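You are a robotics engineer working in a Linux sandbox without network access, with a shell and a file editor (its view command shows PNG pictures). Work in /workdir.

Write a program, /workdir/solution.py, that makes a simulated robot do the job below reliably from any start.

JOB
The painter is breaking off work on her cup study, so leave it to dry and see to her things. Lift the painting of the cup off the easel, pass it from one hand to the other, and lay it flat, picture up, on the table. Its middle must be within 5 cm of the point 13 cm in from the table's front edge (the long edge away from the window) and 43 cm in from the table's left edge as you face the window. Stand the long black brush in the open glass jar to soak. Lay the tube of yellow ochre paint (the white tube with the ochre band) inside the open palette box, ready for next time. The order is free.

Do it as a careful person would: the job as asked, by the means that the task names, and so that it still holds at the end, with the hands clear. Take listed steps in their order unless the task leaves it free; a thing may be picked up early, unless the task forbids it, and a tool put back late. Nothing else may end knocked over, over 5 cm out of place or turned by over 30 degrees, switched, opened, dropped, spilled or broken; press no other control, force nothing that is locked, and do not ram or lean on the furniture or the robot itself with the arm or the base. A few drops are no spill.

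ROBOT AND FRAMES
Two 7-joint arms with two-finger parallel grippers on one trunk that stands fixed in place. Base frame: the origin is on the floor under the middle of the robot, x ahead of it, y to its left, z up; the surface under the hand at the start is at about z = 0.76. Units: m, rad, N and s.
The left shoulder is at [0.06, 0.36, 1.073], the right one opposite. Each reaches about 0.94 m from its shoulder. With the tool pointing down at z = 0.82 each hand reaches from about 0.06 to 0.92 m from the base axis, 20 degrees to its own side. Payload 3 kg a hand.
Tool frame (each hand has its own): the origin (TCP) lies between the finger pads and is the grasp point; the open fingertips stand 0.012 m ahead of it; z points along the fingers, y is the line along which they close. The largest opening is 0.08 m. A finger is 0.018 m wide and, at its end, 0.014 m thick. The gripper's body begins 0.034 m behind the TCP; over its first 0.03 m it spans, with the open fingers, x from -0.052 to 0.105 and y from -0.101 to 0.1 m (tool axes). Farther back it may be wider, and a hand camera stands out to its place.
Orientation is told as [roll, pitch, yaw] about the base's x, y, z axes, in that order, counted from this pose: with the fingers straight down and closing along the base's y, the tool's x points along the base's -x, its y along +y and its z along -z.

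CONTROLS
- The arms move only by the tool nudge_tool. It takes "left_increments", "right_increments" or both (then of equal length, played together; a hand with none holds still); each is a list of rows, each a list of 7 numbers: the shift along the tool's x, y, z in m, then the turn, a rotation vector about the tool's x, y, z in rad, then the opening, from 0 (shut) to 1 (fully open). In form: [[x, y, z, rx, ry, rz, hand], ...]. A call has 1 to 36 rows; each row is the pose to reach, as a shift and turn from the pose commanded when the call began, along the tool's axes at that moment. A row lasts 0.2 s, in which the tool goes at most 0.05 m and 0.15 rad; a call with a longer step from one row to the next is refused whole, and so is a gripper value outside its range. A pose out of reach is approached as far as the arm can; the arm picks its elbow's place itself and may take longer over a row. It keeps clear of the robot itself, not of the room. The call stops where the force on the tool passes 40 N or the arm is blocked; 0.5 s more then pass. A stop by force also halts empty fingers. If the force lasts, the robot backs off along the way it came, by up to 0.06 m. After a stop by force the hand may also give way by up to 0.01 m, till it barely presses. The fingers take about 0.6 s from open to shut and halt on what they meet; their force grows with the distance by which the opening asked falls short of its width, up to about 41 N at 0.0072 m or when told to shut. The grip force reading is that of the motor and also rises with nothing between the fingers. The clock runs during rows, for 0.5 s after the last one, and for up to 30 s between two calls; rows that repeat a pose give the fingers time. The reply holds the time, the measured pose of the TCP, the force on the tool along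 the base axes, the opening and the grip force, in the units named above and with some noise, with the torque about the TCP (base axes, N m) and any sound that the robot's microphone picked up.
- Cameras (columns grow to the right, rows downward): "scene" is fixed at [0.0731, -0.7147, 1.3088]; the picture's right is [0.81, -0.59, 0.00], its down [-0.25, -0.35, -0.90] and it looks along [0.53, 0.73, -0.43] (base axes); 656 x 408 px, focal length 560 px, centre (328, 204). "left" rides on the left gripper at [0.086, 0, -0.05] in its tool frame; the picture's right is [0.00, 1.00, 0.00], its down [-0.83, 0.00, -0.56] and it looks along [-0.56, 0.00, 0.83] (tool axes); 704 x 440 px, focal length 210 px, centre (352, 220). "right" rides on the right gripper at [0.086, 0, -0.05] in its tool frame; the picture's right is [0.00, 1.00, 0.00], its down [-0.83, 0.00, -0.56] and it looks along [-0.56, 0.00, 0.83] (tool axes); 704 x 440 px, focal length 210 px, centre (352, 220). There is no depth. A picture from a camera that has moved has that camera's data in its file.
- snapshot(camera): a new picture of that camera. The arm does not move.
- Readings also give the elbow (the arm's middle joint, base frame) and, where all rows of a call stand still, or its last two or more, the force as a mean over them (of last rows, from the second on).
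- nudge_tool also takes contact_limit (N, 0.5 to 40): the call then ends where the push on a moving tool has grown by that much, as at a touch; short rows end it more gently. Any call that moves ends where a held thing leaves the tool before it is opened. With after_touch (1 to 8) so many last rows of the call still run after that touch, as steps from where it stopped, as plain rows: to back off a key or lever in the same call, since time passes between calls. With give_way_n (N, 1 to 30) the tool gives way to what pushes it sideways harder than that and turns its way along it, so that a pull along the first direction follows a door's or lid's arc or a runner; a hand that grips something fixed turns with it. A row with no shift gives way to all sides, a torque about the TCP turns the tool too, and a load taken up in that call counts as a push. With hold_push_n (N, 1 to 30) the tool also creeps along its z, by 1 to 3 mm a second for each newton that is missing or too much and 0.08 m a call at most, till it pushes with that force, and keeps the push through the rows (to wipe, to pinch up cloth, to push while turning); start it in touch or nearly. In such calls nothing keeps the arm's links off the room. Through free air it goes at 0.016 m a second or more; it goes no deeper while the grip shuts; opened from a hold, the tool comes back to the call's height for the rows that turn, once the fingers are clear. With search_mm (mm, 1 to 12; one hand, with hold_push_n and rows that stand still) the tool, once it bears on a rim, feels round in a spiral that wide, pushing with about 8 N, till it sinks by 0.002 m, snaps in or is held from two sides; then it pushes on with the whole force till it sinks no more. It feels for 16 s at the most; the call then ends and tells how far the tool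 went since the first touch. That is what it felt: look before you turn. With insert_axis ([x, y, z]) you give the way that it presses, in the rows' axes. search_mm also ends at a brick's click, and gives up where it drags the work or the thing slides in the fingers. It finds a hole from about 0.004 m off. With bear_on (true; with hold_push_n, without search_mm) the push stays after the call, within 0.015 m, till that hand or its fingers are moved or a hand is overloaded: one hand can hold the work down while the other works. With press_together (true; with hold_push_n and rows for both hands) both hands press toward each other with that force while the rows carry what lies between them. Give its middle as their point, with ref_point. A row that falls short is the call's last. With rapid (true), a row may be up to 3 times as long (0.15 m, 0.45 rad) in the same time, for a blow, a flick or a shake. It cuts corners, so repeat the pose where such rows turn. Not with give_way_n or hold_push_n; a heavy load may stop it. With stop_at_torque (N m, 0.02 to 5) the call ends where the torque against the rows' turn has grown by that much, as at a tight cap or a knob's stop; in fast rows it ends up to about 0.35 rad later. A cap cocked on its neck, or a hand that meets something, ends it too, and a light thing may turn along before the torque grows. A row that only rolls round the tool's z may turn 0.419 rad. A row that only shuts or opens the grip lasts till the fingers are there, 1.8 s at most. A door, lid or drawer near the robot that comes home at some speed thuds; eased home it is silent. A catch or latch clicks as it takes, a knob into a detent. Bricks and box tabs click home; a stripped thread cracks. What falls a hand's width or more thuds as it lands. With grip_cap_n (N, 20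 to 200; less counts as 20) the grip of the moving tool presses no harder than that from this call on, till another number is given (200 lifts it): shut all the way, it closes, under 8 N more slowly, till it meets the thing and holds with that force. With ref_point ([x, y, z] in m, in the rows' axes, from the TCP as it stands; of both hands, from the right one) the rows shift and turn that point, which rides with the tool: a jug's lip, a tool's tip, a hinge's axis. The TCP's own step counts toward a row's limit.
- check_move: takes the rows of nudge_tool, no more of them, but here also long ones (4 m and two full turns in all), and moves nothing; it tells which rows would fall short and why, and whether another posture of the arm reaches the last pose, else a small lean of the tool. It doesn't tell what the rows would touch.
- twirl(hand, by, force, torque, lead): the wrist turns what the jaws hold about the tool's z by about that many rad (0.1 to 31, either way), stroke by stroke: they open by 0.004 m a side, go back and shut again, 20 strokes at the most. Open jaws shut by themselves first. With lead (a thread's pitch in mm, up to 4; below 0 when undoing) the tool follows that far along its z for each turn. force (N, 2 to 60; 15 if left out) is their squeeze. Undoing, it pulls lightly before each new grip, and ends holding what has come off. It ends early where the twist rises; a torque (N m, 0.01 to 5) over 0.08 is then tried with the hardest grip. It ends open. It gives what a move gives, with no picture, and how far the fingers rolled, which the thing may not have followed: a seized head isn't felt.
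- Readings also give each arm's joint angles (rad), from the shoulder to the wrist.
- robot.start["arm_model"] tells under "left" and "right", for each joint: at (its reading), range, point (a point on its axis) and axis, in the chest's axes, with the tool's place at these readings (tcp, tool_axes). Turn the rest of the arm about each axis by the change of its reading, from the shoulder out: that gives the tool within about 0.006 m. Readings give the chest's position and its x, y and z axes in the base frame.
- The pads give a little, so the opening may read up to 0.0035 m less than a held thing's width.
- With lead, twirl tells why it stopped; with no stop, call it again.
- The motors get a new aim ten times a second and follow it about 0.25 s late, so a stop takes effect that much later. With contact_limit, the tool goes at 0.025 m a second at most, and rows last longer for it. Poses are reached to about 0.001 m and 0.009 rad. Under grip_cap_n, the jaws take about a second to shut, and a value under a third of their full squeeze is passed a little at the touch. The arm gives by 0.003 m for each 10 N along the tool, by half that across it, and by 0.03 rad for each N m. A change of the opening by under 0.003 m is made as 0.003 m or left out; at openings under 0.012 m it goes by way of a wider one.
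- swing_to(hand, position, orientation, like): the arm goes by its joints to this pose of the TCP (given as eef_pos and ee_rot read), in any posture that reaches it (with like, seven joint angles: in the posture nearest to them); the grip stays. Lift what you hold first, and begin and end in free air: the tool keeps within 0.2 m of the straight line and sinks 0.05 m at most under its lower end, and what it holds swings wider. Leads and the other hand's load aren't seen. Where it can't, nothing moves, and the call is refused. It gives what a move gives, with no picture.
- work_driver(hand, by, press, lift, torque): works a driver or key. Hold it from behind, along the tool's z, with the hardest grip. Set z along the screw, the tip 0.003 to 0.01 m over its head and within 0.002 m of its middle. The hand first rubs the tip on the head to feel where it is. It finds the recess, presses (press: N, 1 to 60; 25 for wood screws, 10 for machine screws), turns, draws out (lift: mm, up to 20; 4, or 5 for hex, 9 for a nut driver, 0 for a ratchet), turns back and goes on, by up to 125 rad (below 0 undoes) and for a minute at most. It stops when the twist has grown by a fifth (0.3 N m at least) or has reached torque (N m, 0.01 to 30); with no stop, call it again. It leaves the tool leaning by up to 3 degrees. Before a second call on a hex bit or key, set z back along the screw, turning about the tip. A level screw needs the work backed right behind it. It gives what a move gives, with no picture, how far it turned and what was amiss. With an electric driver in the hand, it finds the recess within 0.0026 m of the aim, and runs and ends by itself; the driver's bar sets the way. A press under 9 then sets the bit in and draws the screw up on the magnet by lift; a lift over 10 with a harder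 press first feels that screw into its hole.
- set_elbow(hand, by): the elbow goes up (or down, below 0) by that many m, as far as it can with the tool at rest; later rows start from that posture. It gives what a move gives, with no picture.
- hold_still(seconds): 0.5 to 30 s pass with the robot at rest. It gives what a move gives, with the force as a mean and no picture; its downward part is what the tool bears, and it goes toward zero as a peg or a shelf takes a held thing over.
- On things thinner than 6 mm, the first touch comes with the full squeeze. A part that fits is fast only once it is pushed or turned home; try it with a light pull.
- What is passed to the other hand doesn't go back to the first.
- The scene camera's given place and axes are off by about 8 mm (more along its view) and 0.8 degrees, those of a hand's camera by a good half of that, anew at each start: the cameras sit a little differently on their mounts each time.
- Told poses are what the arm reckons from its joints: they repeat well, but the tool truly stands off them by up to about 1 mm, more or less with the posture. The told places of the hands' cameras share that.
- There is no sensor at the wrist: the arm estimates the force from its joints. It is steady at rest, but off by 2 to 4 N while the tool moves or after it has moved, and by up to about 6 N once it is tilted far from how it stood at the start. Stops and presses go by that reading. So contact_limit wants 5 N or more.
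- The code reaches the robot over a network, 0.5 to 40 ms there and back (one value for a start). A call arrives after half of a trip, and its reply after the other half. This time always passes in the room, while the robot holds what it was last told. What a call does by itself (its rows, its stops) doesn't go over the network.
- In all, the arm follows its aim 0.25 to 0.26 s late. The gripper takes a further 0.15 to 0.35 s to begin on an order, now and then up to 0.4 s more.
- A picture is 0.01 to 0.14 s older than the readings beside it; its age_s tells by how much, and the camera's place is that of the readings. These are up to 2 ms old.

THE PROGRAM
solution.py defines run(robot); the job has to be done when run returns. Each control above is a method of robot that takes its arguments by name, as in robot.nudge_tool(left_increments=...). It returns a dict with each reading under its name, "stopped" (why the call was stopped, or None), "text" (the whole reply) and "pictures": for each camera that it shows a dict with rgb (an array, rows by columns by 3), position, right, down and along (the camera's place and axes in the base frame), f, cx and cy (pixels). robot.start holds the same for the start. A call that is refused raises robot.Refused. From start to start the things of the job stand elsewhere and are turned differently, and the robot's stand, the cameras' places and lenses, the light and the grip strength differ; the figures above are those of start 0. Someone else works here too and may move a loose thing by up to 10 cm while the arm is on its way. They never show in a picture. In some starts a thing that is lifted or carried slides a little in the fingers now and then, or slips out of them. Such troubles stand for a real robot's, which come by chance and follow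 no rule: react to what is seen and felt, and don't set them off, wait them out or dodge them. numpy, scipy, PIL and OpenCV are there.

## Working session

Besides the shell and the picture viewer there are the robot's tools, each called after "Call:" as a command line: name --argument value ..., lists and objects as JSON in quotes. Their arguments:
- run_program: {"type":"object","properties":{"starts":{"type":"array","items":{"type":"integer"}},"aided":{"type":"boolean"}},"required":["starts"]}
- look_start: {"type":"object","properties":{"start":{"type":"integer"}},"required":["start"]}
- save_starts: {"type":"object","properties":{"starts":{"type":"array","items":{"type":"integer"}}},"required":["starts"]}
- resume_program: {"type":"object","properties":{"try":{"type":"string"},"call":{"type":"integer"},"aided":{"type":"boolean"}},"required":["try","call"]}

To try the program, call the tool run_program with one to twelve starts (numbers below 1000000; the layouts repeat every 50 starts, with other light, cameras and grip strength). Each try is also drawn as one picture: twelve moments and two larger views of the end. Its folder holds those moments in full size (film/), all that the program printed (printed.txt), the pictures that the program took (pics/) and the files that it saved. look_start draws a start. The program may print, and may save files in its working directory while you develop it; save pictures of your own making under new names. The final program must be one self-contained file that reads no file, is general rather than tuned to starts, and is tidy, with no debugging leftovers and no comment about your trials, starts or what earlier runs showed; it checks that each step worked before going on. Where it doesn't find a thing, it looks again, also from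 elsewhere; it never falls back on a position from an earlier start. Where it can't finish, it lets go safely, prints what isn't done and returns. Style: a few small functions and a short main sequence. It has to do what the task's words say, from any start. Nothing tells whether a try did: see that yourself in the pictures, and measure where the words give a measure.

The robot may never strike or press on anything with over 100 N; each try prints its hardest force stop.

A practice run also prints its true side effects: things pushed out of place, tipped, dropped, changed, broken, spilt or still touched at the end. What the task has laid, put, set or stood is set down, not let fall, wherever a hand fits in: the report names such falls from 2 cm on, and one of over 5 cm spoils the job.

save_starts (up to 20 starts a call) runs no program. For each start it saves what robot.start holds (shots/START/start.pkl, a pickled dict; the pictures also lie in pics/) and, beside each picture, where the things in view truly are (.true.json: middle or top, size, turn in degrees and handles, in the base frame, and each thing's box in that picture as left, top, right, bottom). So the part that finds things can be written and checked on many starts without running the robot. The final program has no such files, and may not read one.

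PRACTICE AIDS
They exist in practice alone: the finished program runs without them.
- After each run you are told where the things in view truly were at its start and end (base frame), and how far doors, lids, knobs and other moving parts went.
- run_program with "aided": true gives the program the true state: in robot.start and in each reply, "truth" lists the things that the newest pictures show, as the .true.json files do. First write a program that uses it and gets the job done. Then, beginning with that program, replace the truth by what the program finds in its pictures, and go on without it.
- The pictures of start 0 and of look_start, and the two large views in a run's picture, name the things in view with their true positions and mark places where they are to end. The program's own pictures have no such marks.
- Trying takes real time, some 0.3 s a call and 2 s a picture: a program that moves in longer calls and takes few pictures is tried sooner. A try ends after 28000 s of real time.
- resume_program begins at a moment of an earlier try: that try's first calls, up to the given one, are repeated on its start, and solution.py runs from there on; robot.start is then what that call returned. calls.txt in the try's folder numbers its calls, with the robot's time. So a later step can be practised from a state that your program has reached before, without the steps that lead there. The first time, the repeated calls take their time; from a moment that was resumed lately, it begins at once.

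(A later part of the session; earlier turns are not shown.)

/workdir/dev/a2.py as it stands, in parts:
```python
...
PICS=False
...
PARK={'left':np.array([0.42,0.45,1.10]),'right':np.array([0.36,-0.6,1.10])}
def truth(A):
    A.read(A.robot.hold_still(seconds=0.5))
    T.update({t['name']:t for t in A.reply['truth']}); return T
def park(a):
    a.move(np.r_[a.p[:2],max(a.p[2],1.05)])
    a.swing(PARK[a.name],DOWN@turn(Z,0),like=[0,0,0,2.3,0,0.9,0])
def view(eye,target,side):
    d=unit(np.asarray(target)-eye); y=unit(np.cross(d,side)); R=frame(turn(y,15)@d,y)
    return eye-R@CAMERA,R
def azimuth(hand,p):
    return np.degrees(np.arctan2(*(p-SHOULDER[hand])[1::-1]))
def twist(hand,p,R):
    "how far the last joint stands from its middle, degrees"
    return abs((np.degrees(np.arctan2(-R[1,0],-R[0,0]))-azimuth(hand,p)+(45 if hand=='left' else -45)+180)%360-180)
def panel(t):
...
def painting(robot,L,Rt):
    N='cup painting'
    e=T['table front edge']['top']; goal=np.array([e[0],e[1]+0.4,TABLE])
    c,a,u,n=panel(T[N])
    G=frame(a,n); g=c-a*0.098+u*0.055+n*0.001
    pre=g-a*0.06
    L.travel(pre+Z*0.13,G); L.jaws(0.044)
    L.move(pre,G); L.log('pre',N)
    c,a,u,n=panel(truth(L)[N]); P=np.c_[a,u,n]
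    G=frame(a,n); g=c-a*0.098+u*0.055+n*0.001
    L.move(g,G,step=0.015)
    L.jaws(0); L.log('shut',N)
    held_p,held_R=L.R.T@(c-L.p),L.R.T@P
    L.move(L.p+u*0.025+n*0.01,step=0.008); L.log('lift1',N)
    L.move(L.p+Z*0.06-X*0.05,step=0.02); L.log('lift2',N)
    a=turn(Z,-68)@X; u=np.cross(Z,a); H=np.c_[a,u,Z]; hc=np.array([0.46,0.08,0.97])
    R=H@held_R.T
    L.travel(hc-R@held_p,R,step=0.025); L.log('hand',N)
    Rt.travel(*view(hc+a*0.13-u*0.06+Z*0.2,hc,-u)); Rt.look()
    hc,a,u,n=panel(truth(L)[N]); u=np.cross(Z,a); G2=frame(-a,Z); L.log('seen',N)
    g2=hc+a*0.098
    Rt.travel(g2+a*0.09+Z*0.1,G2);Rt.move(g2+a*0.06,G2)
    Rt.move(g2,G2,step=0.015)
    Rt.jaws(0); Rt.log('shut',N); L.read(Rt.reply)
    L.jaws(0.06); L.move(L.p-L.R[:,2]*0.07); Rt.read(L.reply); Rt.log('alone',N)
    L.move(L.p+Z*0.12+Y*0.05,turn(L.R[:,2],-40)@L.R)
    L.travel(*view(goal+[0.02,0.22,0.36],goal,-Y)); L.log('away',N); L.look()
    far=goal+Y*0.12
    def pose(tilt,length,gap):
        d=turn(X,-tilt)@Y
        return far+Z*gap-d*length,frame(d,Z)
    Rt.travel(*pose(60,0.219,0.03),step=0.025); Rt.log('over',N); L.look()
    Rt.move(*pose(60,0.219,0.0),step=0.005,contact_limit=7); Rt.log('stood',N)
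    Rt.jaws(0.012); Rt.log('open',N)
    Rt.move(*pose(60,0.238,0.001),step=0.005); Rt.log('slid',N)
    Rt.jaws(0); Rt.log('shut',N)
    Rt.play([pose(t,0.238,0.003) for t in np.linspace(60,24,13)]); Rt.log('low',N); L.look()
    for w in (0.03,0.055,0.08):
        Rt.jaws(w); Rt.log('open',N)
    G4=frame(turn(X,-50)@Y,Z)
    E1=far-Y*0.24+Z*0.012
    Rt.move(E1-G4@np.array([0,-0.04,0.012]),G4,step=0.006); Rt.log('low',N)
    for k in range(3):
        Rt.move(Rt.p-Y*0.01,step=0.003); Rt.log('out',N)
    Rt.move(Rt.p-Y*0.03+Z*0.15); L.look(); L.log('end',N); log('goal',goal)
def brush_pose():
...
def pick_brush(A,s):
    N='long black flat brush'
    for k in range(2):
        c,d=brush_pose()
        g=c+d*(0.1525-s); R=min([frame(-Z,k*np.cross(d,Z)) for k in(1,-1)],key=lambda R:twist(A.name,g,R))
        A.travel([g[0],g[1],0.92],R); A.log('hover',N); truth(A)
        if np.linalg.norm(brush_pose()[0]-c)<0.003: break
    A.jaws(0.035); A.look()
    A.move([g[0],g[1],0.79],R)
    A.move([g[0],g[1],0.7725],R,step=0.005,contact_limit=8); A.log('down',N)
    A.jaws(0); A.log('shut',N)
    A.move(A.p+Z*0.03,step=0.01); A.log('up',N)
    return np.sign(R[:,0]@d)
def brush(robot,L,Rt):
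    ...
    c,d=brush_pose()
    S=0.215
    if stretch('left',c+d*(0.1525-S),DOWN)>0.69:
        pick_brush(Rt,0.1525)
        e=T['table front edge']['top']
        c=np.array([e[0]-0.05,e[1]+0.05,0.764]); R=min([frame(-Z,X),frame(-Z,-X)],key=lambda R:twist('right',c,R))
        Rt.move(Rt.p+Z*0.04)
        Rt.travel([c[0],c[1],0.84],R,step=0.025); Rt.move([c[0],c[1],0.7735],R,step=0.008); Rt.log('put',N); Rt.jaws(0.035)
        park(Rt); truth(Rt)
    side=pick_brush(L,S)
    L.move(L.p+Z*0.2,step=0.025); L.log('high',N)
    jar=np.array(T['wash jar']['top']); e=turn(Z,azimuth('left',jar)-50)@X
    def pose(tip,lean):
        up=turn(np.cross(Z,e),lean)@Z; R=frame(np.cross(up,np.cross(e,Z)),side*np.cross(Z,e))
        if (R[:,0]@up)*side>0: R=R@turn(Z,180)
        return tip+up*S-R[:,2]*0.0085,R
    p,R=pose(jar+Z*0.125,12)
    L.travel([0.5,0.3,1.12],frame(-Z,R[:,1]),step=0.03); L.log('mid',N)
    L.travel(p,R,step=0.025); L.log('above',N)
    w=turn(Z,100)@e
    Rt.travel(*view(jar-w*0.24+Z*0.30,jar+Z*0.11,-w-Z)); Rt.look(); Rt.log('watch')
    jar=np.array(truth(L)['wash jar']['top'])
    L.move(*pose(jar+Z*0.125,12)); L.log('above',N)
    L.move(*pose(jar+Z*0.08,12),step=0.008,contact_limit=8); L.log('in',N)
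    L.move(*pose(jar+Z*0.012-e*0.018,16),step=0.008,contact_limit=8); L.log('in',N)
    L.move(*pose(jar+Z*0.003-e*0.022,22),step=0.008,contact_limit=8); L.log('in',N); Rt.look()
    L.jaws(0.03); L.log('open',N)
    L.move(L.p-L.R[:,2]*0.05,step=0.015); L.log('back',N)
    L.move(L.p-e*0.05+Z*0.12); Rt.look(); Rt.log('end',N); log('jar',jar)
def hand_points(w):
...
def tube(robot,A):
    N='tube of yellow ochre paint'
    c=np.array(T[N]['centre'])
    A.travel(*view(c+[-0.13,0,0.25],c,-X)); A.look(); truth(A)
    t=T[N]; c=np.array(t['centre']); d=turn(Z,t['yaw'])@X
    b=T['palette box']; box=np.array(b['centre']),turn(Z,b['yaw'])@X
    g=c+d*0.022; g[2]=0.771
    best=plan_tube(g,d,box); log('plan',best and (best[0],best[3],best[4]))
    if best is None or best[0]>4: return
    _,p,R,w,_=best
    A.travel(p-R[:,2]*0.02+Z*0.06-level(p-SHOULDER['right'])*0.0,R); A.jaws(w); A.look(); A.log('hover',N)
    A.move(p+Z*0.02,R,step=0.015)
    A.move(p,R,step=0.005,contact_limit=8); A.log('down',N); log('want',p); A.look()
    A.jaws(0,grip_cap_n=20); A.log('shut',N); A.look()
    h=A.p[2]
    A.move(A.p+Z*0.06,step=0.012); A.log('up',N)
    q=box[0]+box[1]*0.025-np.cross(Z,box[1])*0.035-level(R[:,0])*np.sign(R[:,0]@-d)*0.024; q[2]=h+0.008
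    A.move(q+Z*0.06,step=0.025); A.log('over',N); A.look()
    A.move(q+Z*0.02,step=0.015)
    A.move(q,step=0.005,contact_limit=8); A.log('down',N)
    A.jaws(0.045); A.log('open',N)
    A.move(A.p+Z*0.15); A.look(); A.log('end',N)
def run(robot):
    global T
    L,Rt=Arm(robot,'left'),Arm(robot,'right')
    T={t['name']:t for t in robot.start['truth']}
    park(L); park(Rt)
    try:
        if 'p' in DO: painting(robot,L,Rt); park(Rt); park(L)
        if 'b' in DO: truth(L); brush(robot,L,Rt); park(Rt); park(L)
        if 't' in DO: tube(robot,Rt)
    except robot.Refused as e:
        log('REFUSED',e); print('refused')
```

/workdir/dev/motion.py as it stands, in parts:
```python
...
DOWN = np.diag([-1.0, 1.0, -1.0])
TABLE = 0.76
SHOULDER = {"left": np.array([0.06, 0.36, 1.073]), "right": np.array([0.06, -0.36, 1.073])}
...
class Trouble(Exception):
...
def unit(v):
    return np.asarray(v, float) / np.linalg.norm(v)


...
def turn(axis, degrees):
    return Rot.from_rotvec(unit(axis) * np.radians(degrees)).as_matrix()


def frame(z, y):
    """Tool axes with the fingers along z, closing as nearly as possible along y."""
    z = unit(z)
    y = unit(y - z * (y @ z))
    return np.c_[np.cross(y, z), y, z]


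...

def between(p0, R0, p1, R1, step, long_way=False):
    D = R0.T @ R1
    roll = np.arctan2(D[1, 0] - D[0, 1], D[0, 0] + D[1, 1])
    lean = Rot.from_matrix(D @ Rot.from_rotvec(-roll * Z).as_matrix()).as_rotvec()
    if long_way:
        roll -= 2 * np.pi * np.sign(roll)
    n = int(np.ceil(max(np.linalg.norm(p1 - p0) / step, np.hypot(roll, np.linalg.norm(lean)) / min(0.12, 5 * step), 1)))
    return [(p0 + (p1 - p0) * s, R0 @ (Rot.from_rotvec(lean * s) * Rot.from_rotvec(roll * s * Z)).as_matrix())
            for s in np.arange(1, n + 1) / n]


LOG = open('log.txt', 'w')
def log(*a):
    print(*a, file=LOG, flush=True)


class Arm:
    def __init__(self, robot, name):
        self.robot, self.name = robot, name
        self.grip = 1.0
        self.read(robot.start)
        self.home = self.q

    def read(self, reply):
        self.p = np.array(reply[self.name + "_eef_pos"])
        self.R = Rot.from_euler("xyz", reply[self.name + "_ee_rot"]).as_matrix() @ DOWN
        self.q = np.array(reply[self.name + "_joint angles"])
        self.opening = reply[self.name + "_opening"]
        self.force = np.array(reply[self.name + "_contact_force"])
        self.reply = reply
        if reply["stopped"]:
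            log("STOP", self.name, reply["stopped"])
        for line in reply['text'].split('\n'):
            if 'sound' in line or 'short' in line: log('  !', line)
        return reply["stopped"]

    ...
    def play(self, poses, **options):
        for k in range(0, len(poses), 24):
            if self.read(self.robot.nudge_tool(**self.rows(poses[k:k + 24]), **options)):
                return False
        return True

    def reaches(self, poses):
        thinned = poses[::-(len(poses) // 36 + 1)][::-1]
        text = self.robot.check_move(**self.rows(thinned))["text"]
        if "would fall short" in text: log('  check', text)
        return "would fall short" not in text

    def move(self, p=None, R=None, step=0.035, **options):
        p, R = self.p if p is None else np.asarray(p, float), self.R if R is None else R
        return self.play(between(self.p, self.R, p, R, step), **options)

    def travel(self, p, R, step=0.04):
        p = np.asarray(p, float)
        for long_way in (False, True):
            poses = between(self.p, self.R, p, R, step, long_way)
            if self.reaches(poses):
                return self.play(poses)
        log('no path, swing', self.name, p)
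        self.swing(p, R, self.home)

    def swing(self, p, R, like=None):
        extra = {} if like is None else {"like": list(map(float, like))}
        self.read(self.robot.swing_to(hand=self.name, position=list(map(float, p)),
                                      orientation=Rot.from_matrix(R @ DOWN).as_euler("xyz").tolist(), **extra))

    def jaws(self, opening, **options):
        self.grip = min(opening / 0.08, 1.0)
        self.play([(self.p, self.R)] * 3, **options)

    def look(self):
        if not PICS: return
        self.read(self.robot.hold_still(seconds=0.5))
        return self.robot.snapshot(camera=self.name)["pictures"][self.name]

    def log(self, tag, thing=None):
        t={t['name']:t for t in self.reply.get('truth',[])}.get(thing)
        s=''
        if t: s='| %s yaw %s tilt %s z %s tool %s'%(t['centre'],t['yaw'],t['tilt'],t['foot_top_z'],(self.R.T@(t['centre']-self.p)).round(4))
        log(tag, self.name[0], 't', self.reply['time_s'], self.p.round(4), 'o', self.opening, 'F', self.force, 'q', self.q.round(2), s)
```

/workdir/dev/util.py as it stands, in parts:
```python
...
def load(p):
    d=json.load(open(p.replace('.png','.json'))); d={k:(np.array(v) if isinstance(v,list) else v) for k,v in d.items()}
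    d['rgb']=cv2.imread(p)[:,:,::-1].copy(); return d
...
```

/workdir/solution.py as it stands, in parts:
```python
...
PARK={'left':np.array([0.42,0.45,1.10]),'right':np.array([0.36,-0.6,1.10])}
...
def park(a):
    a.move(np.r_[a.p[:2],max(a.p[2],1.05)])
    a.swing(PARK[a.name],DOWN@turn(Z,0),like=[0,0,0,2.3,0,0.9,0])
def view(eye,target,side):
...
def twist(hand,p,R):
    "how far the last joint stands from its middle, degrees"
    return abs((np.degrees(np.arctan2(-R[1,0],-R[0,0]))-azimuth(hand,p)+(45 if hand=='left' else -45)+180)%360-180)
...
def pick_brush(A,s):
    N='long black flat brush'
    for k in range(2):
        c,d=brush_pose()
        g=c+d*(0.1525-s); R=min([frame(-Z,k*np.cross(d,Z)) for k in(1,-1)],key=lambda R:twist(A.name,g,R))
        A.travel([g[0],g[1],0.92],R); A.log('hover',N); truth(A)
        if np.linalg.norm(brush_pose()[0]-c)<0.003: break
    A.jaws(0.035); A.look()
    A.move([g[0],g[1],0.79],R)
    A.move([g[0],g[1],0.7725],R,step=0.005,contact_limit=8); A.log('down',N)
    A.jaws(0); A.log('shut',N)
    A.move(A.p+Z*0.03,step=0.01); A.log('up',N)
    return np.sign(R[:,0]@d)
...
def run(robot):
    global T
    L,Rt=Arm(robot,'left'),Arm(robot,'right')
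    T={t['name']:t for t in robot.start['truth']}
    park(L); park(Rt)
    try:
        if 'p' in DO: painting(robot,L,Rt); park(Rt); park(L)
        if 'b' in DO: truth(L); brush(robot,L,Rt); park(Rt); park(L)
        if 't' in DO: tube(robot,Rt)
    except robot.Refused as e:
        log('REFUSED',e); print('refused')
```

```bash
cd /workdir
python - <<'EOF'
s=open('dev/motion.py').read()
s=s.replace('''def between(p0, R0, p1, R1, step, long_way=False):
    D = R0.T @ R1
    roll = np.arctan2(D[1, 0] - D[0, 1], D[0, 0] + D[1, 1])
    lean = Rot.from_matrix(D @ Rot.from_rotvec(-roll * Z).as_matrix()).as_rotvec()
    if long_way:
        roll -= 2 * np.pi * np.sign(roll)
''','''def azimuth(hand, p):
    return np.arctan2(*(p - SHOULDER[hand])[1::-1])


def between(p0, R0, p1, R1, step, roll_near=0.0):
    D = R0.T @ R1
    roll = np.arctan2(D[1, 0] - D[0, 1], D[0, 0] + D[1, 1])
    lean = Rot.from_matrix(D @ Rot.from_rotvec(-roll * Z).as_matrix()).as_rotvec()
    roll += 2 * np.pi * np.round((roll_near - roll) / (2 * np.pi))
''')
s=s.replace('''        for long_way in (False, True):
            poses = between(self.p, self.R, p, R, step, long_way)
            if self.reaches(poses):
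                return self.play(poses)
''','''        swept = azimuth(self.name, p) - azimuth(self.name, self.p)
        to_middle = (self.q[6] + 0.785) * (1 if self.name == "left" else -1) - swept
        for roll in (to_middle, 0.0):
            poses = between(self.p, self.R, p, R, step, roll)
            if self.reaches(poses):
                return self.play(poses)
''')
s=s.replace('''    def look(self):
        if not PICS: return
        self.read(self.robot.hold_still(seconds=0.5))
        return self.robot.snapshot(camera=self.name)["pictures"][self.name]
''','''    def look(self, tag):
        self.read(self.robot.hold_still(seconds=0.5))
        r = self.robot.snapshot(camera=self.name)
        T.update({t['name']:t for t in r['truth']})
        REC.append(dict(tag=tag, cam=self.name, pic=r['pictures'][self.name], truth={t['name']:t for t in r['truth']}, reply={k:v for k,v in self.reply.items() if k not in ('truth','text')}))
''')
s=s.replace("        self.reply = reply\n","        self.reply = reply\n        T.update({t['name']:t for t in reply.get('truth',[])})\n")
s=s.replace("LOG = open","T={}; REC=[]\nLOG = open")
open('dev/motion.py','w').write(s)
s=open('dev/a2.py').read()
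s=s.replace('''def azimuth(hand,p):
    return np.degrees(np.arctan2(*(p-SHOULDER[hand])[1::-1]))
''','')
s=s.replace("-azimuth(hand,p)+(45","-np.degrees(azimuth(hand,p))+(45").replace("azimuth('left',jar)-50","np.degrees(azimuth('left',jar))-50")
s=s.replace('''    pre=g-a*0.06
    L.travel(pre+Z*0.13,G); L.jaws(0.044)
    L.move(pre,G); L.log('pre',N)
''','''    pre=g-a*0.06
    Rt.travel(*view(c+n*0.22+Z*0.1+a*0.03,c,-u)); Rt.look('easel')
    L.travel(pre+Z*0.13,G); L.jaws(0.044)
    L.move(pre,G); L.log('pre',N); Rt.look('easel_pre')
''')
s=s.replace('''    L.move(L.p+Z*0.06-X*0.05,step=0.02); L.log('lift2',N)
''','''    L.move(L.p+Z*0.06-X*0.02,step=0.02); L.log('lift2',N); Rt.look('lifted')
    Rt.travel([0.45,-0.25,1.15],DOWN)
''')
s=s.replace("Rt.travel(*view(hc+a*0.13-u*0.06+Z*0.2,hc,-u)); Rt.look()","Rt.travel(*view(hc+a*0.15+Z*0.25,hc,a)); Rt.look('held')")
s=s.replace("turn(L.R[:,2],-40)","turn(L.R[:,2],40)")
s=s.replace("L.travel(*view(goal+[0.02,0.22,0.36],goal,-Y)); L.log('away',N); L.look()","L.travel(*view(goal+[0.03,0.30,0.36],goal+Z*0.05,Y)); L.log('away',N); L.look('goal')")
s=s.replace("Rt.log('over',N); L.look()","Rt.log('over',N); L.look('over')").replace("Rt.log('low',N); L.look()","Rt.log('low',N)")
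s=s.replace('''    for k in range(3):
        Rt.move(Rt.p-Y*0.01,step=0.003); Rt.log('out',N)
    Rt.move(Rt.p-Y*0.03+Z*0.15); L.look(); L.log('end',N); log('goal',goal)''','''    Rt.move(Rt.p-Y*0.02,step=0.005)
    Rt.move(Rt.p-Y*0.03+Z*0.15); L.look('laid'); L.log('end',N); log('goal',goal)''')
s=s.replace('''        A.travel([g[0],g[1],0.92],R); A.log('hover',N); truth(A)
''','''        A.travel(g+[0,0,0.19]-R[:,0]*0.03,turn(R[:,1],-10)@R); A.log('hover',N); A.look('brush_hover')
''').replace("A.jaws(0.035); A.look()\n    A.move([g[0],g[1],0.79],R)\n","A.jaws(0.035)\n    A.move([g[0],g[1],0.80],R); A.look('brush_low')\n")
s=s.replace("park(Rt); truth(Rt)","Rt.move(Rt.p+Z*0.25); Rt.look('relaid'); park(Rt)")
s=s.replace('''    L.travel([0.5,0.3,1.12],frame(-Z,R[:,1]),step=0.03); L.log('mid',N)
    L.travel(p,R,step=0.025); L.log('above',N)
    w=turn(Z,100)@e
    Rt.travel(*view(jar-w*0.24+Z*0.30,jar+Z*0.11,-w-Z)); Rt.look(); Rt.log('watch')
''','''    L.travel([0.5,0.5,1.14],frame(-Z,R[:,1]),step=0.03); L.log('mid',N)
    w=turn(Z,100)@e
    Rt.travel(*view(jar-w*0.22+Z*0.30,jar+Z*0.13,-w-Z)); Rt.look('jar_before'); Rt.log('watch')
    L.travel(p+Z*0.04,R,step=0.025); L.move(p,R); L.log('above',N); Rt.look('jar_above')
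''')
s=s.replace("-e*0.018,16)","-e*0.012,16)").replace("-e*0.022,22),step=0.008,contact_limit=8); L.log('in',N); Rt.look()","-e*0.017,22),step=0.008,contact_limit=8); L.log('in',N); Rt.look('jar_in')").replace("Rt.look(); Rt.log('end',N)","Rt.look('jar_done'); Rt.log('end',N)")
s=s.replace("A.look(); truth(A)","A.look('tube')").replace("A.jaws(w); A.look();","A.jaws(w); A.look('tube_hover');").replace("log('want',p); A.look()","log('want',p)").replace("A.log('shut',N); A.look()\n    h=","A.log('shut',N)\n    h=")
s=s.replace("A.log('over',N); A.look()","A.log('over',N); A.look('tube_over')").replace("A.move(A.p+Z*0.15); A.look();","A.move(A.p+Z*0.15); A.travel(*view(box[0]+[-0.05,0,0.3],box[0],-X)); A.look('tube_done');")
s=s.replace('''    park(L); park(Rt)
    try:
''','''    try:
        park(L); park(Rt)
        for A in (L,Rt):
            for k,(eye,target,side) in enumerate(SURVEY[A.name]):
                A.travel(*view(np.array(eye),np.r_[target,TABLE],turn(Z,side)@-X)); A.look('survey%d'%k); A.log('survey')
            park(A)
''').replace("print('refused')","print('refused')\n    import pickle; pickle.dump(REC,open('rec.pkl','wb'))")
s=s.replace("def truth(A):","""SURVEY={'left':[((.30,.45,1.18),(.40,.45),0),((.58,.60,1.15),(.58,.48),-90),((.50,.22,1.17),(.74,.2),0),((.52,.18,1.15),(.52,.33),70)],
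 'right':[((.27,-.25,1.12),(.36,-.25),0),((.42,-.02,1.10),(.42,-.2),-70),((.64,-.32,1.13),(.64,-.22),90),((.55,-.25,1.08),(.78,-.25),0)]}
def truth(A):""")
s=s.replace("    T={t['name']:t for t in robot.start['truth']}\n","")
open('dev/a3.py','w').write(s)
EOF
grep -n "look()" dev/a3.py; cat dev/motion.py dev/a3.py > solution.py
```

```text
(no output)
```

Call:
run_program --starts '[102]' --aided true

```text
start 102: the program ran to its end; ended at 139 s after 104 calls; force stops 4, the hardest at 58 N; side effects: wash jar was pushed out of place; easel was pushed out of place; eraser was pushed out of place; rag was pushed out of place; canvas doesn't lie flat; picture: runs/012_start102/film.png
truly, at the start (base frame, m): cup painting middle [0.718, 0.072, 0.86], turned -74.0 degrees; table front edge top [0.33, -0.2, 0.76], turned -90.0 degrees; long black flat brush middle [0.249, -0.349, 0.764], turned 109.0 degrees; wash jar top [0.58, 0.28, 0.764], turned -90.0 degrees; tube of yellow ochre paint middle [0.8, -0.327, 0.767], turned -90.0 degrees; palette top [0.546, -0.318, 0.764], turned -92.0 degrees; varnish spray button middle [0.485, 0.585, 0.917], slid to -0.0 (shut 0.0, open 0.003); can of picture varnish middle [0.485, 0.585, 0.834], turned -90.0 degrees; palette box middle [0.546, -0.318, 0.777], turned -92.0 degrees; blank canvas panel middle [0.625, 0.44, 0.762], turned -88.0 degrees; blob of brown paint middle [0.564, -0.183, 0.773], slid to -0.0 (shut 0.0, open 0.002); blob of crimson paint middle [0.619, -0.291, 0.772], slid to -0.0 (shut 0.0, open 0.002); blob of yellow ochre paint middle [0.606, -0.382, 0.773], slid to -0.0 (shut 0.0, open 0.002); blob of orange paint middle [0.629, -0.265, 0.776], slid to -0.0 (shut 0.0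, open 0.002); blob of white paint middle [0.637, -0.299, 0.775], slid to -0.0 (shut 0.0, open 0.002); blob of blue paint middle [0.614, -0.185, 0.774], slid to -0.0 (shut 0.0, open 0.002)
truly, at the end (base frame, m): cup painting middle [0.423, 0.255, 0.794], turned -148.0 degrees; table front edge top [0.33, -0.2, 0.76], turned -90.0 degrees; long black flat brush middle [0.249, -0.349, 0.764], turned 109.0 degrees; wash jar top [0.374, 0.369, 0.764], turned -119.0 degrees; tube of yellow ochre paint middle [0.8, -0.327, 0.767], turned -90.0 degrees; palette top [0.546, -0.318, 0.764], turned -92.0 degrees; varnish spray button middle [0.485, 0.585, 0.917], slid to -0.0 (shut 0.0, open 0.003); can of picture varnish middle [0.485, 0.585, 0.834], turned -90.0 degrees; brush wash jar middle [0.374, 0.369, 0.806], turned -119.0 degrees; work lamp head middle [0.696, -0.653, 1.246], turned to -35.0 degrees (shut -35.0, open 0.0); blank canvas panel middle [0.625, 0.444, 0.762], turned -90.0 degrees; steel oil dipper middle [0.635, -0.625, 0.773], turned -90.0 degrees; black paint rag middle [0.4, 0.165, 0.769], its own corners [[0.472, 0.253, 0.774], [0.392, 0.07, 0.766], [0.324, 0.095, 0.761], [0.473, 0.188, 0.766]], 30% lying open; wide green brush middle [0.611, -0.544, 0.767], turned -3.0 degrees; blob of yellow paint middle [0.611, -0.443, 0.773], slid to -0.0 (shut 0.0, open 0.002); table easel middle [0.392, 0.111, 0.842], turned -166.0 degrees
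truly, parts that move: varnish spray button slides from 0 (shut) to 3 (open) mm: -0 at the start, -0 to -0 on the way, -0 at the end; blob of brown paint slides from 0 (shut) to 2 (open) mm: -0 at the start, -0 to -0 on the way, -0 at the end; blob of crimson paint slides from 0 (shut) to 2 (open) mm: -0 at the start, -0 to -0 on the way, -0 at the end; blob of yellow ochre paint slides from 0 (shut) to 2 (open) mm: -0 at the start, -0 to -0 on the way, -0 at the end; blob of orange paint slides from 0 (shut) to 2 (open) mm: -0 at the start, -0 to -0 on the way, -0 at the end; blob of white paint slides from 0 (shut) to 2 (open) mm: -0 at the start, -0 to -0 on the way, -0 at the end; blob of blue paint slides from 0 (shut) to 2 (open) mm: -0 at the start, -0 to -0 on the way, -0 at the end; work lamp head turns from -35 (shut) to 0 (open) degrees: -35 at the start, -35 to -35 on the way, -35 at the end
refused
```

```bash
cd /workdir && cut -c1-250 runs/012_start102/log.txt | head -30; grep -v "check_move" runs/012_start102/calls.txt | sed -n 25,50p | tr '\n' ';'
```

```text
survey l t 6.7 [0.3842 0.4501 1.1279] o 0.08 F [-1.1  1.5  0.7] q [-0.26 -0.69 -0.01  2.55 -0.01  1.3  -0.26] 
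survey l t 11.2 [0.5802 0.513  1.1026] o 0.08 F [-1.3  1.3  1.5] q [-0.01 -0.03 -0.28  2.02  0.03  1.17 -1.87] 
survey l t 15.7 [0.5951 0.2191 1.1443] o 0.08 F [-1.8  2.5 -0.6] q [ 0.11 -0.17  0.15  2.15  0.    0.88  0.26] 
survey l t 19.6 [0.546  0.2658 1.1069] o 0.08 F [-2.5  1.1  1.5] q [ 0.   -0.11  0.21  2.08 -0.08  1.29  1.46] 
survey r t 26.8 [ 0.3544 -0.2504  1.0681] o 0.08 F [ 0.9 -0.9 -0.8] q [-0.03 -0.79  0.35  2.74  0.27  1.19  0.11] 
survey r t 30.6 [ 0.4468 -0.1101  1.0671] o 0.08 F [-0.1 -1.1  0.2] q [-0.52 -0.28  1.08  2.19  0.08  1.3   1.69] 
survey r t 37.1 [ 0.6405 -0.2349  1.0796] o 0.08 F [-0.6  1.  -1.1] q [-0.58  0.2   0.85  1.87 -0.16  1.15 -1.24] 
survey r t 41.6 [ 0.6482 -0.2498  1.0633] o 0.08 F [-0.7 -1.  -0.3] q [-0.52  0.01  0.71  2.19 -0.13  0.59  0.29] 
  ! left hand out of reach, approached as far as the arm can: row 10 (row 10: joint 2, 7 at its end (1 is at the shoulder); short by 0.005 m and 0.052 rad)
  ! left hand out of reach, approached as far as the arm can: row 1 (row 1: joint 2, 7 at its end (1 is at the shoulder); short by 0.029 m and 0.052 rad)
pre l t 63.2 [0.694  0.2421 1.0336] o 0.044 F [ 0.3  3.6 -2.2] q [-1.29  1.72  1.54  2.09 -0.39  0.49 -3.65] | [0.718, 0.072, 0.86] yaw -74.0 tilt 52 z [0.787, 0.932] tool [-0.1285 -0.1011  0.1814]
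  ! left hand out of reach, approached as far as the arm can: row 1 (row 1: joint 2, 7 at its end (1 is at the shoulder); short by 0.009 m and 0.017 rad)
shut l t 67.7 [0.6953 0.2377 1.0284] o 0.0 F [-0.3  3.5 -3.6] q [-1.28  1.72  1.53  2.09 -0.4   0.48 -3.65] | [0.718, 0.072, 0.86] yaw -74.0 tilt 52 z [0.787, 0.932] tool [-0.1235 -0.096   0.1786]
lift1 l t 69.0 [0.7023 0.2399 1.0545] o 0.0 F [-1.8  2.2 -4. ] q [-1.26  1.69  1.57  2.06 -0.39  0.5  -3.62] | [0.718, 0.072, 0.86] yaw -74.0 tilt 52 z [0.787, 0.932] tool [-0.1465 -0.1101  0.1808]
lift2 l t 70.3 [0.6822 0.2394 1.1138] o 0.0 F [-0.2  3.3 -4.7] q [-1.3   1.62  1.65  2.13 -0.38  0.48 -3.51] | [0.718, 0.072, 0.86] yaw -74.0 tilt 52 z [0.787, 0.932] tool [-0.172  -0.166   0.1913]
hand l t 76.7 [0.5349 0.2891 1.0553] o 0.0 F [ 0.3  4.3 -5.3] q [-1.8   1.54  1.54  2.64 -0.07  0.4  -2.94] | [0.718, 0.072, 0.86] yaw -74.0 tilt 52 z [0.787, 0.932] tool [ 0.1311 -0.1606  0.2753]
seen l t 82.8 [0.5351 0.2889 1.0554] o 0.0 F [-0.2  4.5 -4.9] q [-1.8   1.54  1.54  2.64 -0.07  0.41 -2.94] | [0.718, 0.072, 0.86] yaw -74.0 tilt 52 z [0.787, 0.932] tool [ 0.131  -0.1613  0.2747]
STOP right stopped in row 5 (right hand): the force on the tool passed its limit at 40 N (the readings are from after the stop); the commanded pose is now the measured one
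shut r t 91.3 [ 0.7525 -0.0423  0.8643] o 0.0223 F [-0.2  0.7  7.7] q [ 0.03  1.33  0.24  0.88  1.27  1.58 -0.64] | [0.725, 0.074, 0.868] yaw -76.0 tilt 46 z [0.799, 0.937] tool [-0.0049  0.0043  0.1194]
alone r t 95.0 [ 0.7523 -0.0422  0.8644] o 0.0222 F [ 0.7 -0.1  7.5] q [ 0.03  1.32  0.24  0.89  1.27  1.58 -0.64] | [0.725, 0.074, 0.868] yaw -76.0 tilt 46 z [0.799, 0.937] tool [-0.0048  0.004   0.1193]
away l t 102.0 [0.3591 0.3999 1.1176] o 0.0601 F [-1.4  2.2  1.5] q [-2.53  1.02  2.33  2.59 -0.15  1.43 -1.4 ] | [0.725, 0.074, 0.868] yaw -76.0 tilt 46 z [0.799, 0.938] tool [-0.1835  0.3854  0.3467]
over r t 107.9 [0.3306 0.2082 0.9833] o 0.0038 F [ 0.4 -0.1 -2.2] q [0.9  0.22 0.24 2.18 0.56 0.34 0.63] | [0.404, 0.253, 0.904] yaw -148.0 tilt 61 z [0.772, 1.036] tool [-0.0749  0.0009  0.0898]
STOP right stopped in row 7 (right hand): the force on the tool changed by as much as was asked; the commanded pose now lies on the row's line, as far along as the tool got
stood r t 110.9 [0.3294 0.2111 0.963 ] o 0.0038 F [0.2 1.  1.9] q [0.88 0.26 0.27 2.19 0.62 0.26 0.56] | [0.404, 0.261, 0.887] yaw -145.0 tilt 57 z [0.76, 1.014] tool [-0.0752  0.0044  0.0903]
open r t 112.3 [0.3298 0.2099 0.9621] o 0.0119 F [-0.9  0.2  0.4] q [0.88 0.26 0.26 2.19 0.61 0.29 0.57] | [0.405, 0.261, 0.885] yaw -144.0 tilt 55 z [0.76, 1.009] tool [-0.0765  0.0064  0.0912]
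slid r t 113.4 [0.3298 0.2014 0.9667] o 0.0119 F [ 1.5  0.1 -0.4] q [0.87 0.23 0.27 2.22 0.62 0.27 0.55] | [0.406, 0.26, 0.884] yaw -142.0 tilt 55 z [0.76, 1.007] tool [-0.0765  0.0089  0.1007]
shut r t 115.0 [0.3296 0.2016 0.967 ] o 0.0036 F [ 1.6 -0.1 -1.7] q [0.87 0.23 0.28 2.22 0.63 0.26 0.55] | [0.406, 0.262, 0.884] yaw -143.0 tilt 55 z [0.76, 1.008] tool [-0.0763  0.0102  0.1022]
STOP right stopped in row 10 (right hand): the force on the tool passed its limit at 58 N (the readings are from after the stop); the commanded pose is now the measured one
low r t 117.4 [0.3313 0.1364 0.9258] o 0.0034 F [-1.7  1.   2.6] q [ 0.52  0.22  0.57  2.31  1.97  0.3  -0.87] | [0.412, 0.213, 0.863] yaw -139.0 tilt 41 z [0.764, 0.962] tool [-0.0803  0.0008  0.0994]
open r t 119.8 [0.3329 0.1379 0.9332] o 0.0278 F [ 0.7  2.4 19.6] q [ 0.52  0.21  0.58  2.3   1.9   0.27 -0.8 ] | [0.412, 0.211, 0.856] yaw -138.0 tilt 39 z [0.76, 0.952] tool [-0.0777 -0.0107  0.1068]
32 36.1 s nudge_tool;33 37.1 s hold_still;34 37.1 s snapshot;36 40.5 s nudge_tool;37 41.6 s hold_still;38 41.6 s snapshot;39 42.4 s nudge_tool;40 44.7 s swing_to;42 49.6 s nudge_tool;43 50.7 s hold_still;44 50.7 s snapshot;46 56.1 s nudge_tool;47 60.8 s nudge_tool;48 62.5 s nudge_tool;49 63.2 s nudge_tool;50 64.3 s hold_still;51 64.3 s snapshot;52 65.4 s hold_still;53 66.1 s nudge_tool;54 67.7 s nudge_tool;55 69.0 s nudge_tool;56 70.3 s nudge_tool;57 71.4 s hold_still;58 71.4 s snapshot;60 74.5 s nudge_tool;62 76.7 s nudge_tool;
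```

View /workdir/runs/012_start102/film.png

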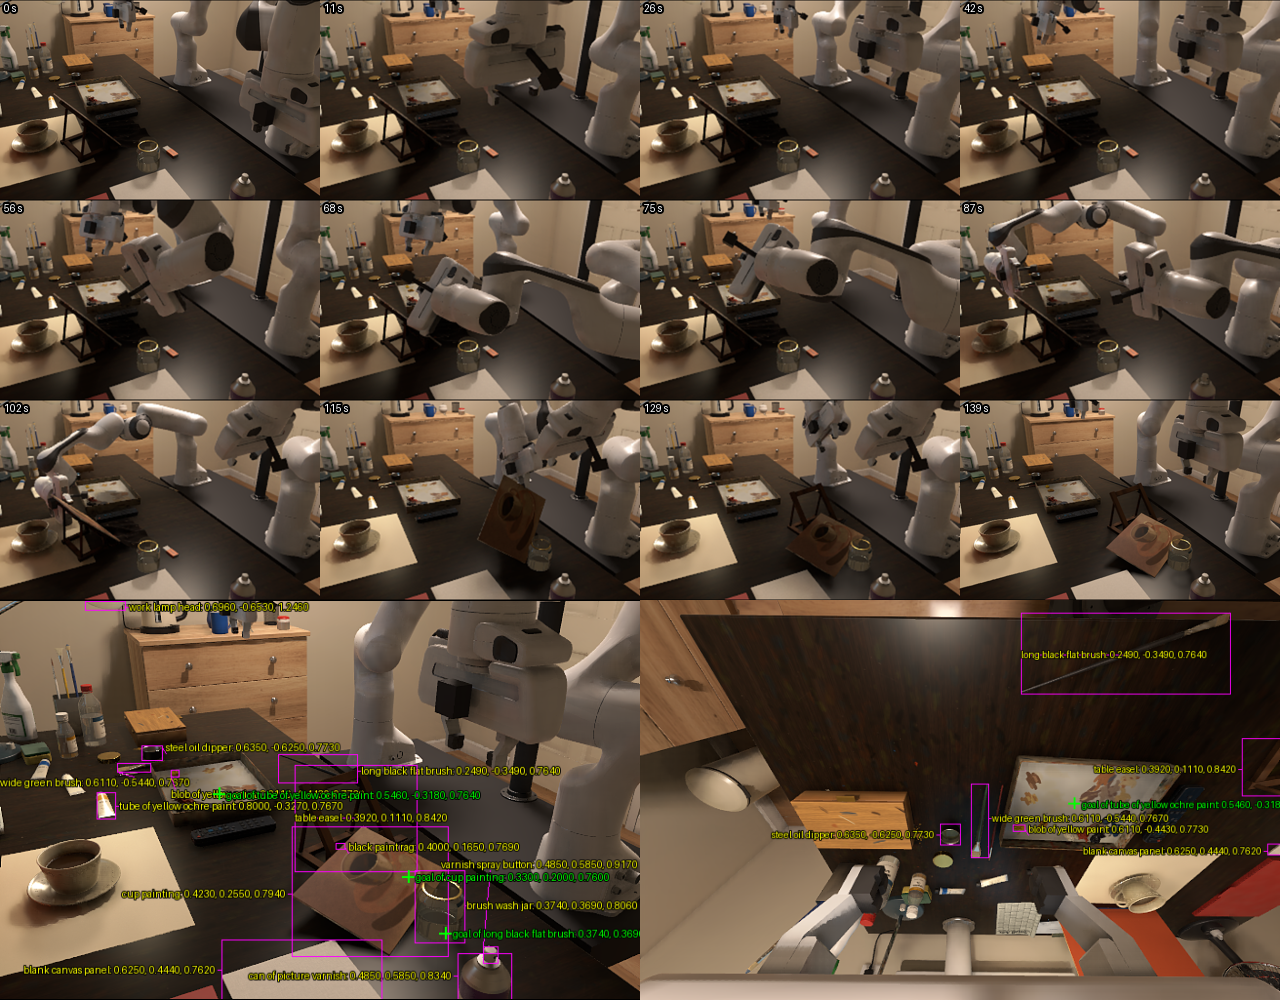

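```bash
cd /workdir && python - <<'EOF'
import pickle,numpy as np
S=pickle.load(open('shots/0/start.pkl','rb'))
print(S.keys()); print(S['arm_model']['left']); print(S['arm_model']['right']['range'], S['arm_model']['right']['axis'])
EOF
```

```text
dict_keys(['stopped', 'text', 'time_s', 'left_eef_pos', 'left_ee_rot', 'left_contact_force', 'left_wrist_torque', 'left_opening', 'left_finger_force', 'left_joint angles', 'left_elbow', 'right_eef_pos', 'right_ee_rot', 'right_contact_force', 'right_wrist_torque', 'right_opening', 'right_finger_force', 'right_joint angles', 'right_elbow', 'chest position', 'chest axes', 'pictures', 'arm_model'])
{'at': [0.08151, -0.38642, 0.12095, 2.44224, 0.04887, 1.08333, 0.16842], 'range': [[-2.86234, 2.86234], [-1.72788, 1.72788], [-2.86234, 2.86234], [0.10472, 3.03687], [-2.86234, 2.86234], [-0.57596, 3.12414], [-3.64774, 2.07694]], 'point': [[0.06, 0.36, 0.0], [0.06, 0.36, 0.0], [-0.0587, 0.3697, 0.2927], [0.0161, 0.3536, 0.3236], [0.3879, 0.2857, 0.2167], [0.3879, 0.2857, 0.2167], [0.4747, 0.271, 0.1097]], 'axis': [[0.0, 0.0, -1.0], [0.0814, 0.9967, 0.0], [0.3757, -0.0307, -0.9262], [0.1922, 0.9803, 0.0455], [-0.8711, 0.1491, 0.4679], [0.1699, 0.9855, 0.0024], [-0.0009, -0.0022, 1.0]], 'slides': [False, False, False, False, False, False, False], 'tcp': [0.4748, 0.2712, 0.0097], 'tool_axes': [[-1.0, 0.0024, -0.0009], [0.0024, 1.0, 0.0022], [0.0009, 0.0022, -1.0]]}
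[[-2.86234, 2.86234], [-1.72788, 1.72788], [-2.86234, 2.86234], [0.10472, 3.03687], [-2.86234, 2.86234], [-0.57596, 3.12414], [-3.64774, 2.07694]] [[0.0, 0.0, 1.0], [-0.3053, 0.9523, 0.0], [0.0888, 0.0285, 0.9956], [-0.3942, 0.919, 0.0089], [0.7256, 0.3172, -0.6107], [-0.4003, 0.9164, 0.0003], [0.0, 0.0003, -1.0]]
```

```bash
cd /workdir && python - <<'EOF'
s=open('dev/motion.py').read()
a=s.index("def between("); b=s.index("T={}; REC")
s=s[:a]+'''def between(p0, R0, p1, R1, step, turns=0):
    D = R0.T @ R1
    roll = np.arctan2(D[1, 0] - D[0, 1], D[0, 0] + D[1, 1])
    lean = Rot.from_matrix(D @ Rot.from_rotvec(-roll * Z).as_matrix()).as_rotvec()
    roll += 2 * np.pi * turns
    n = int(np.ceil(max(np.linalg.norm(p1 - p0) / step, np.hypot(roll, np.linalg.norm(lean)) / min(0.12, 5 * step), 1)))
    return [(p0 + (p1 - p0) * s, R0 @ (Rot.from_rotvec(lean * s) * Rot.from_rotvec(roll * s * Z)).as_matrix())
            for s in np.arange(1, n + 1) / n]


'''+s[b:]
s=s.replace("        self.home = self.q\n",'''        self.model = {key: np.array(value) for key, value in robot.start["arm_model"][name].items()}
        self.chest = np.array(robot.start["chest position"])

    def forward(self, q):
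        R, shift, points, axes = np.eye(3), self.chest, [], []
        for point, axis, angle in zip(self.model["point"], self.model["axis"], q - self.model["at"]):
            points.append(R @ point + shift)
            axes.append(R @ axis)
            spin = cv2.Rodrigues(unit(axis) * angle)[0]
            R, shift = R @ spin, shift + R @ (point - spin @ point)
        return R @ self.model["tcp"] + shift, R @ self.model["tool_axes"].T, np.array(points), np.array(axes)

    def posture(self, p, R):
        """Joint angles at a pose with the elbow up, and the whole turns of roll that keep the last joint in range."""
        q = self.q
        for aim, aim_R in between(self.p, self.R, p, R, 0.04) * 1 + [(p, R)] * 8:
            for _ in range(2):
                at, at_R, points, axes = self.forward(q)
                miss = np.r_[aim - at, 0.3 * cv2.Rodrigues(aim_R @ at_R.T)[0].ravel(), -0.03 * q[2]]
                J = np.r_[np.cross(axes, at - points).T, 0.3 * axes.T, 0.03 * np.eye(7)[2:3]]
                q = q + np.linalg.solve(J.T @ J + 2e-3 * np.eye(7), J.T @ miss)
        over = np.round((q[6] - self.model["range"][6].mean()) / (2 * np.pi))
        q[6] -= 2 * np.pi * over
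        return q, -over * np.sign(axes[6] @ R[:, 2])

    def slack(self, p, R):
        q, (low, high) = self.posture(p, R)[0], self.model["range"].T
        return min((q - low).min(), (high - q).min())
''')
a=s.index("    def move("); b=s.index("    def swing(")
s=s[:a]+'''    def move(self, p=None, R=None, step=0.035, turns=0, **options):
        p, R = self.p if p is None else np.asarray(p, float), self.R if R is None else R
        done = self.play(between(self.p, self.R, p, R, step, turns), **options)
        off = np.linalg.norm(self.p - p) + 0.15 * Rot.from_matrix(self.R.T @ R).magnitude()
        if off > 0.012 and (done or not options):
            raise Trouble(f"the {self.name} hand stopped short {off}")
        return done

    def travel(self, p, R, step=0.04):
        p = np.asarray(p, float)
        q, turns = self.posture(p, R)
        if self.reaches(between(self.p, self.R, p, R, step, turns)):
            self.move(p, R, step, turns)
        else:
            log('no path, swing', self.name, p, q)
            self.swing(p, R, q)

'''+s[b:]
open('dev/motion.py','w').write(s)
s=open('dev/a3.py').read()
s=s.replace("a.swing(PARK[a.name],DOWN@turn(Z,0),like=[0,0,0,2.3,0,0.9,0])","a.swing(PARK[a.name],DOWN,like=a.posture(PARK[a.name],DOWN)[0])")
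s=s.replace("key=lambda R:twist(A.name,g,R))","key=lambda R:-A.slack(g,R))")
s=s.replace("except robot.Refused as e:","except (robot.Refused,Trouble) as e:").replace("print('refused')","print('refused',e)")
open('dev/a3.py','w').write(s)
EOF
cat dev/motion.py dev/a3.py > solution.py
cat > /tmp/t.py <<'EOF'
import os,pickle,time; os.chdir('/tmp')
exec(open('/workdir/solution.py').read())
class Rb: start=pickle.load(open('/workdir/shots/2/start.pkl','rb'))
L=Arm(Rb,'left'); R=Arm(Rb,'right')
a=turn(Z,-74)@X; u=np.cross(Z,a)*np.cos(.9)+Z*np.sin(.9); n=np.cross(a,u)
t=time.time(); print(L.posture(np.array([.7,.23,1.03]),frame(a,n)),time.time()-t)
for y in range(0,360,45): print(y,L.posture(np.array([.4,-.1,.8]),turn(Z,y)@DOWN),R.posture(np.array([.4,-.1,.8]),turn(Z,y)@DOWN))
EOF
python /tmp/t.py
```

```text
(array([-0.1001,  0.4404,  0.0002,  1.9621,  1.7038,  1.4503,  1.4018]), np.float64(0.0)) 0.014363765716552734
0 (array([ 0.9291,  0.5218,  0.0049,  2.1252, -0.0053,  0.4945,  0.938 ]), np.float64(0.0)) (array([ 0.6428,  0.262 ,  0.0088,  2.6196, -0.0094,  0.2601,  0.6603]), np.float64(-0.0))
45 (array([ 0.934 ,  0.5218,  0.0003,  2.1252, -0.0003,  0.4945,  1.7199]), np.float64(0.0)) (array([ 0.6391,  0.262 ,  0.0118,  2.6197, -0.0126,  0.2601, -0.1227]), np.float64(-0.0))
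90 (array([ 0.9397,  0.5218, -0.0051,  2.1253,  0.0054,  0.4945, -3.7819]), np.float64(1.0)) (array([ 0.6405,  0.262 ,  0.0106,  2.6197, -0.0113,  0.2601, -0.9091]), np.float64(0.0))
135 (array([ 0.9426,  0.5218, -0.0079,  2.1253,  0.0084,  0.4945, -2.9986]), np.float64(1.0)) (array([ 0.64  ,  0.262 ,  0.011 ,  2.6197, -0.0118,  0.2601, -1.6943]), np.float64(0.0))
180 (array([ 0.9442,  0.5218, -0.0093,  2.1254,  0.0099,  0.4944, -2.2142]), np.float64(1.0)) (array([ 0.6395,  0.2621,  0.0114,  2.6196, -0.0122,  0.2601, -2.4794]), np.float64(0.0))
225 (array([ 0.9224,  0.5218,  0.0111,  2.1253, -0.012 ,  0.4945, -1.4136]), np.float64(-0.0)) (array([ 0.6588,  0.2621, -0.0046,  2.6195,  0.005 ,  0.2601, -3.2774]), np.float64(-1.0))
270 (array([ 0.9233,  0.5218,  0.0104,  2.1253, -0.0111,  0.4945, -0.6287]), np.float64(0.0)) (array([ 0.6546,  0.2621, -0.001 ,  2.6195,  0.0012,  0.2601,  2.2232]), np.float64(-0.0))
315 (array([ 0.9241,  0.5219,  0.0095,  2.1252, -0.0102,  0.4945,  0.156 ]), np.float64(0.0)) (array([ 0.6464,  0.2621,  0.0058,  2.6196, -0.0062,  0.2601,  1.4433]), np.float64(-0.0))
```

Call:
run_program --starts '[102]' --aided true

```text
start 102: the program ran to its end; ended at 135 s after 103 calls; force stops 0; side effects: none; picture: runs/013_start102/film.png
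truly, at the start (base frame, m): cup painting middle [0.718, 0.072, 0.86], turned -74.0 degrees; table front edge top [0.33, -0.2, 0.76], turned -90.0 degrees; long black flat brush middle [0.249, -0.349, 0.764], turned 109.0 degrees; wash jar top [0.58, 0.28, 0.764], turned -90.0 degrees; tube of yellow ochre paint middle [0.8, -0.327, 0.767], turned -90.0 degrees; palette top [0.546, -0.318, 0.764], turned -92.0 degrees; varnish spray button middle [0.485, 0.585, 0.917], slid to -0.0 (shut 0.0, open 0.003); can of picture varnish middle [0.485, 0.585, 0.834], turned -90.0 degrees; palette box middle [0.546, -0.318, 0.777], turned -92.0 degrees; blank canvas panel middle [0.625, 0.44, 0.762], turned -88.0 degrees; blob of brown paint middle [0.564, -0.183, 0.773], slid to -0.0 (shut 0.0, open 0.002); blob of crimson paint middle [0.619, -0.291, 0.772], slid to -0.0 (shut 0.0, open 0.002); blob of yellow ochre paint middle [0.606, -0.382, 0.773], slid to -0.0 (shut 0.0, open 0.002); blob of orange paint middle [0.629, -0.265, 0.776], slid to -0.0 (shut 0.0, open 0.002); blob of white paint middle [0.637, -0.299, 0.775], slid to -0.0 (shut 0.0, open 0.002); blob of blue paint middle [0.614, -0.185, 0.774], slid to -0.0 (shut 0.0, open 0.002)
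truly, at the end (base frame, m): cup painting middle [0.329, 0.203, 0.762], turned -90.0 degrees; table front edge top [0.33, -0.2, 0.76], turned -90.0 degrees; long black flat brush middle [0.249, -0.349, 0.764], turned 109.0 degrees; wash jar top [0.58, 0.28, 0.764], turned -90.0 degrees; tube of yellow ochre paint middle [0.8, -0.327, 0.767], turned -90.0 degrees; palette top [0.546, -0.318, 0.764], turned -92.0 degrees; varnish spray button middle [0.485, 0.585, 0.917], slid to -0.0 (shut 0.0, open 0.003); can of picture varnish middle [0.485, 0.585, 0.834], turned -90.0 degrees; work lamp head middle [0.696, -0.653, 1.246], turned to -35.0 degrees (shut -35.0, open 0.0); brush wash jar middle [0.58, 0.28, 0.806], turned -90.0 degrees; eraser middle [0.485, 0.25, 0.766], turned -80.0 degrees; blank canvas panel middle [0.625, 0.44, 0.762], turned -88.0 degrees; steel oil dipper middle [0.635, -0.625, 0.773], turned -90.0 degrees; wide green brush middle [0.611, -0.544, 0.767], turned -3.0 degrees; blob of yellow paint middle [0.611, -0.443, 0.773], slid to -0.0 (shut 0.0, open 0.002); red round brush middle [0.623, -0.504, 0.763], turned -2.0 degrees
truly, parts that move: varnish spray button slides from 0 (shut) to 3 (open) mm: -0 at the start, -0 to -0 on the way, -0 at the end; blob of brown paint slides from 0 (shut) to 2 (open) mm: -0 at the start, -0 to -0 on the way, -0 at the end; blob of crimson paint slides from 0 (shut) to 2 (open) mm: -0 at the start, -0 to -0 on the way, -0 at the end; blob of yellow ochre paint slides from 0 (shut) to 2 (open) mm: -0 at the start, -0 to -0 on the way, -0 at the end; blob of orange paint slides from 0 (shut) to 2 (open) mm: -0 at the start, -0 to -0 on the way, -0 at the end; blob of white paint slides from 0 (shut)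 to 2 (open) mm: -0 at the start, -0 to -0 on the way, -0 at the end; blob of blue paint slides from 0 (shut) to 2 (open) mm: -0 at the start, -0 to -0 on the way, -0 at the end; work lamp head turns from -35 (shut) to 0 (open) degrees: -35 at the start, -35 to -35 on the way, -35 at the end
refused it found no way there; nothing moved
```

```bash
cd /workdir && cat > dev/lg.sh <<'EOF'
#!/bin/bash
# short view of a log: lg.sh file [pattern]
sed -e 's/ F \[[^]]*\]//' -e 's/ z \[[^]]*\]//' -e 's/  */ /g' $1 | grep -E "${2:-.}" | cut -c1-190
EOF
chmod +x dev/lg.sh; dev/lg.sh $(ls -d runs/*_start102 | tail -1)/log.txt '!|STOP|check|path|REF|away|hover|mid|above|watch|^in |plan|end'
```

```text
 check left hand would fall short: row 14, 15, 16, 17, 18 (row 14: joint 7 at its end (1 is at the shoulder); short by 0.003 m and 2.635 rad; another posture of the arm reaches the last pose
no path, swing left [0.3598 0.4005 1.1178] [-0.4259 -0.653 0.0092 2.5604 0.4254 1.5421 -2.0446]
away l t 98.5 [0.3596 0.4007 1.1176] o 0.0598 q [-0.43 -0.65 0.01 2.56 0.43 1.54 -2.04] | [0.461, 0.081, 0.97] yaw -68.0 tilt 0 tool [-0.2146 0.1142 0.2742]
end l t 126.2 [0.3596 0.4007 1.1176] o 0.0598 q [-0.43 -0.65 0.01 2.56 0.43 1.54 -2.04] | [0.329, 0.203, 0.762] yaw -90.0 tilt 0 tool [-0.0016 0.0037 0.408 ]
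 check right hand would fall short: row 9, 10, 11 (row 9: joint 2, 4 at its end (1 is at the shoulder); short by 0.024 m and 0.105 rad; no clear posture reaches the last pose from here; it d
no path, swing right [ 0.2588 -0.3774 0.954 ] [ 0.0402 -1.3172 0.0228 3.2983 -0.1618 1.1162 1.3536]
REFUSED it found no way there; nothing moved
```

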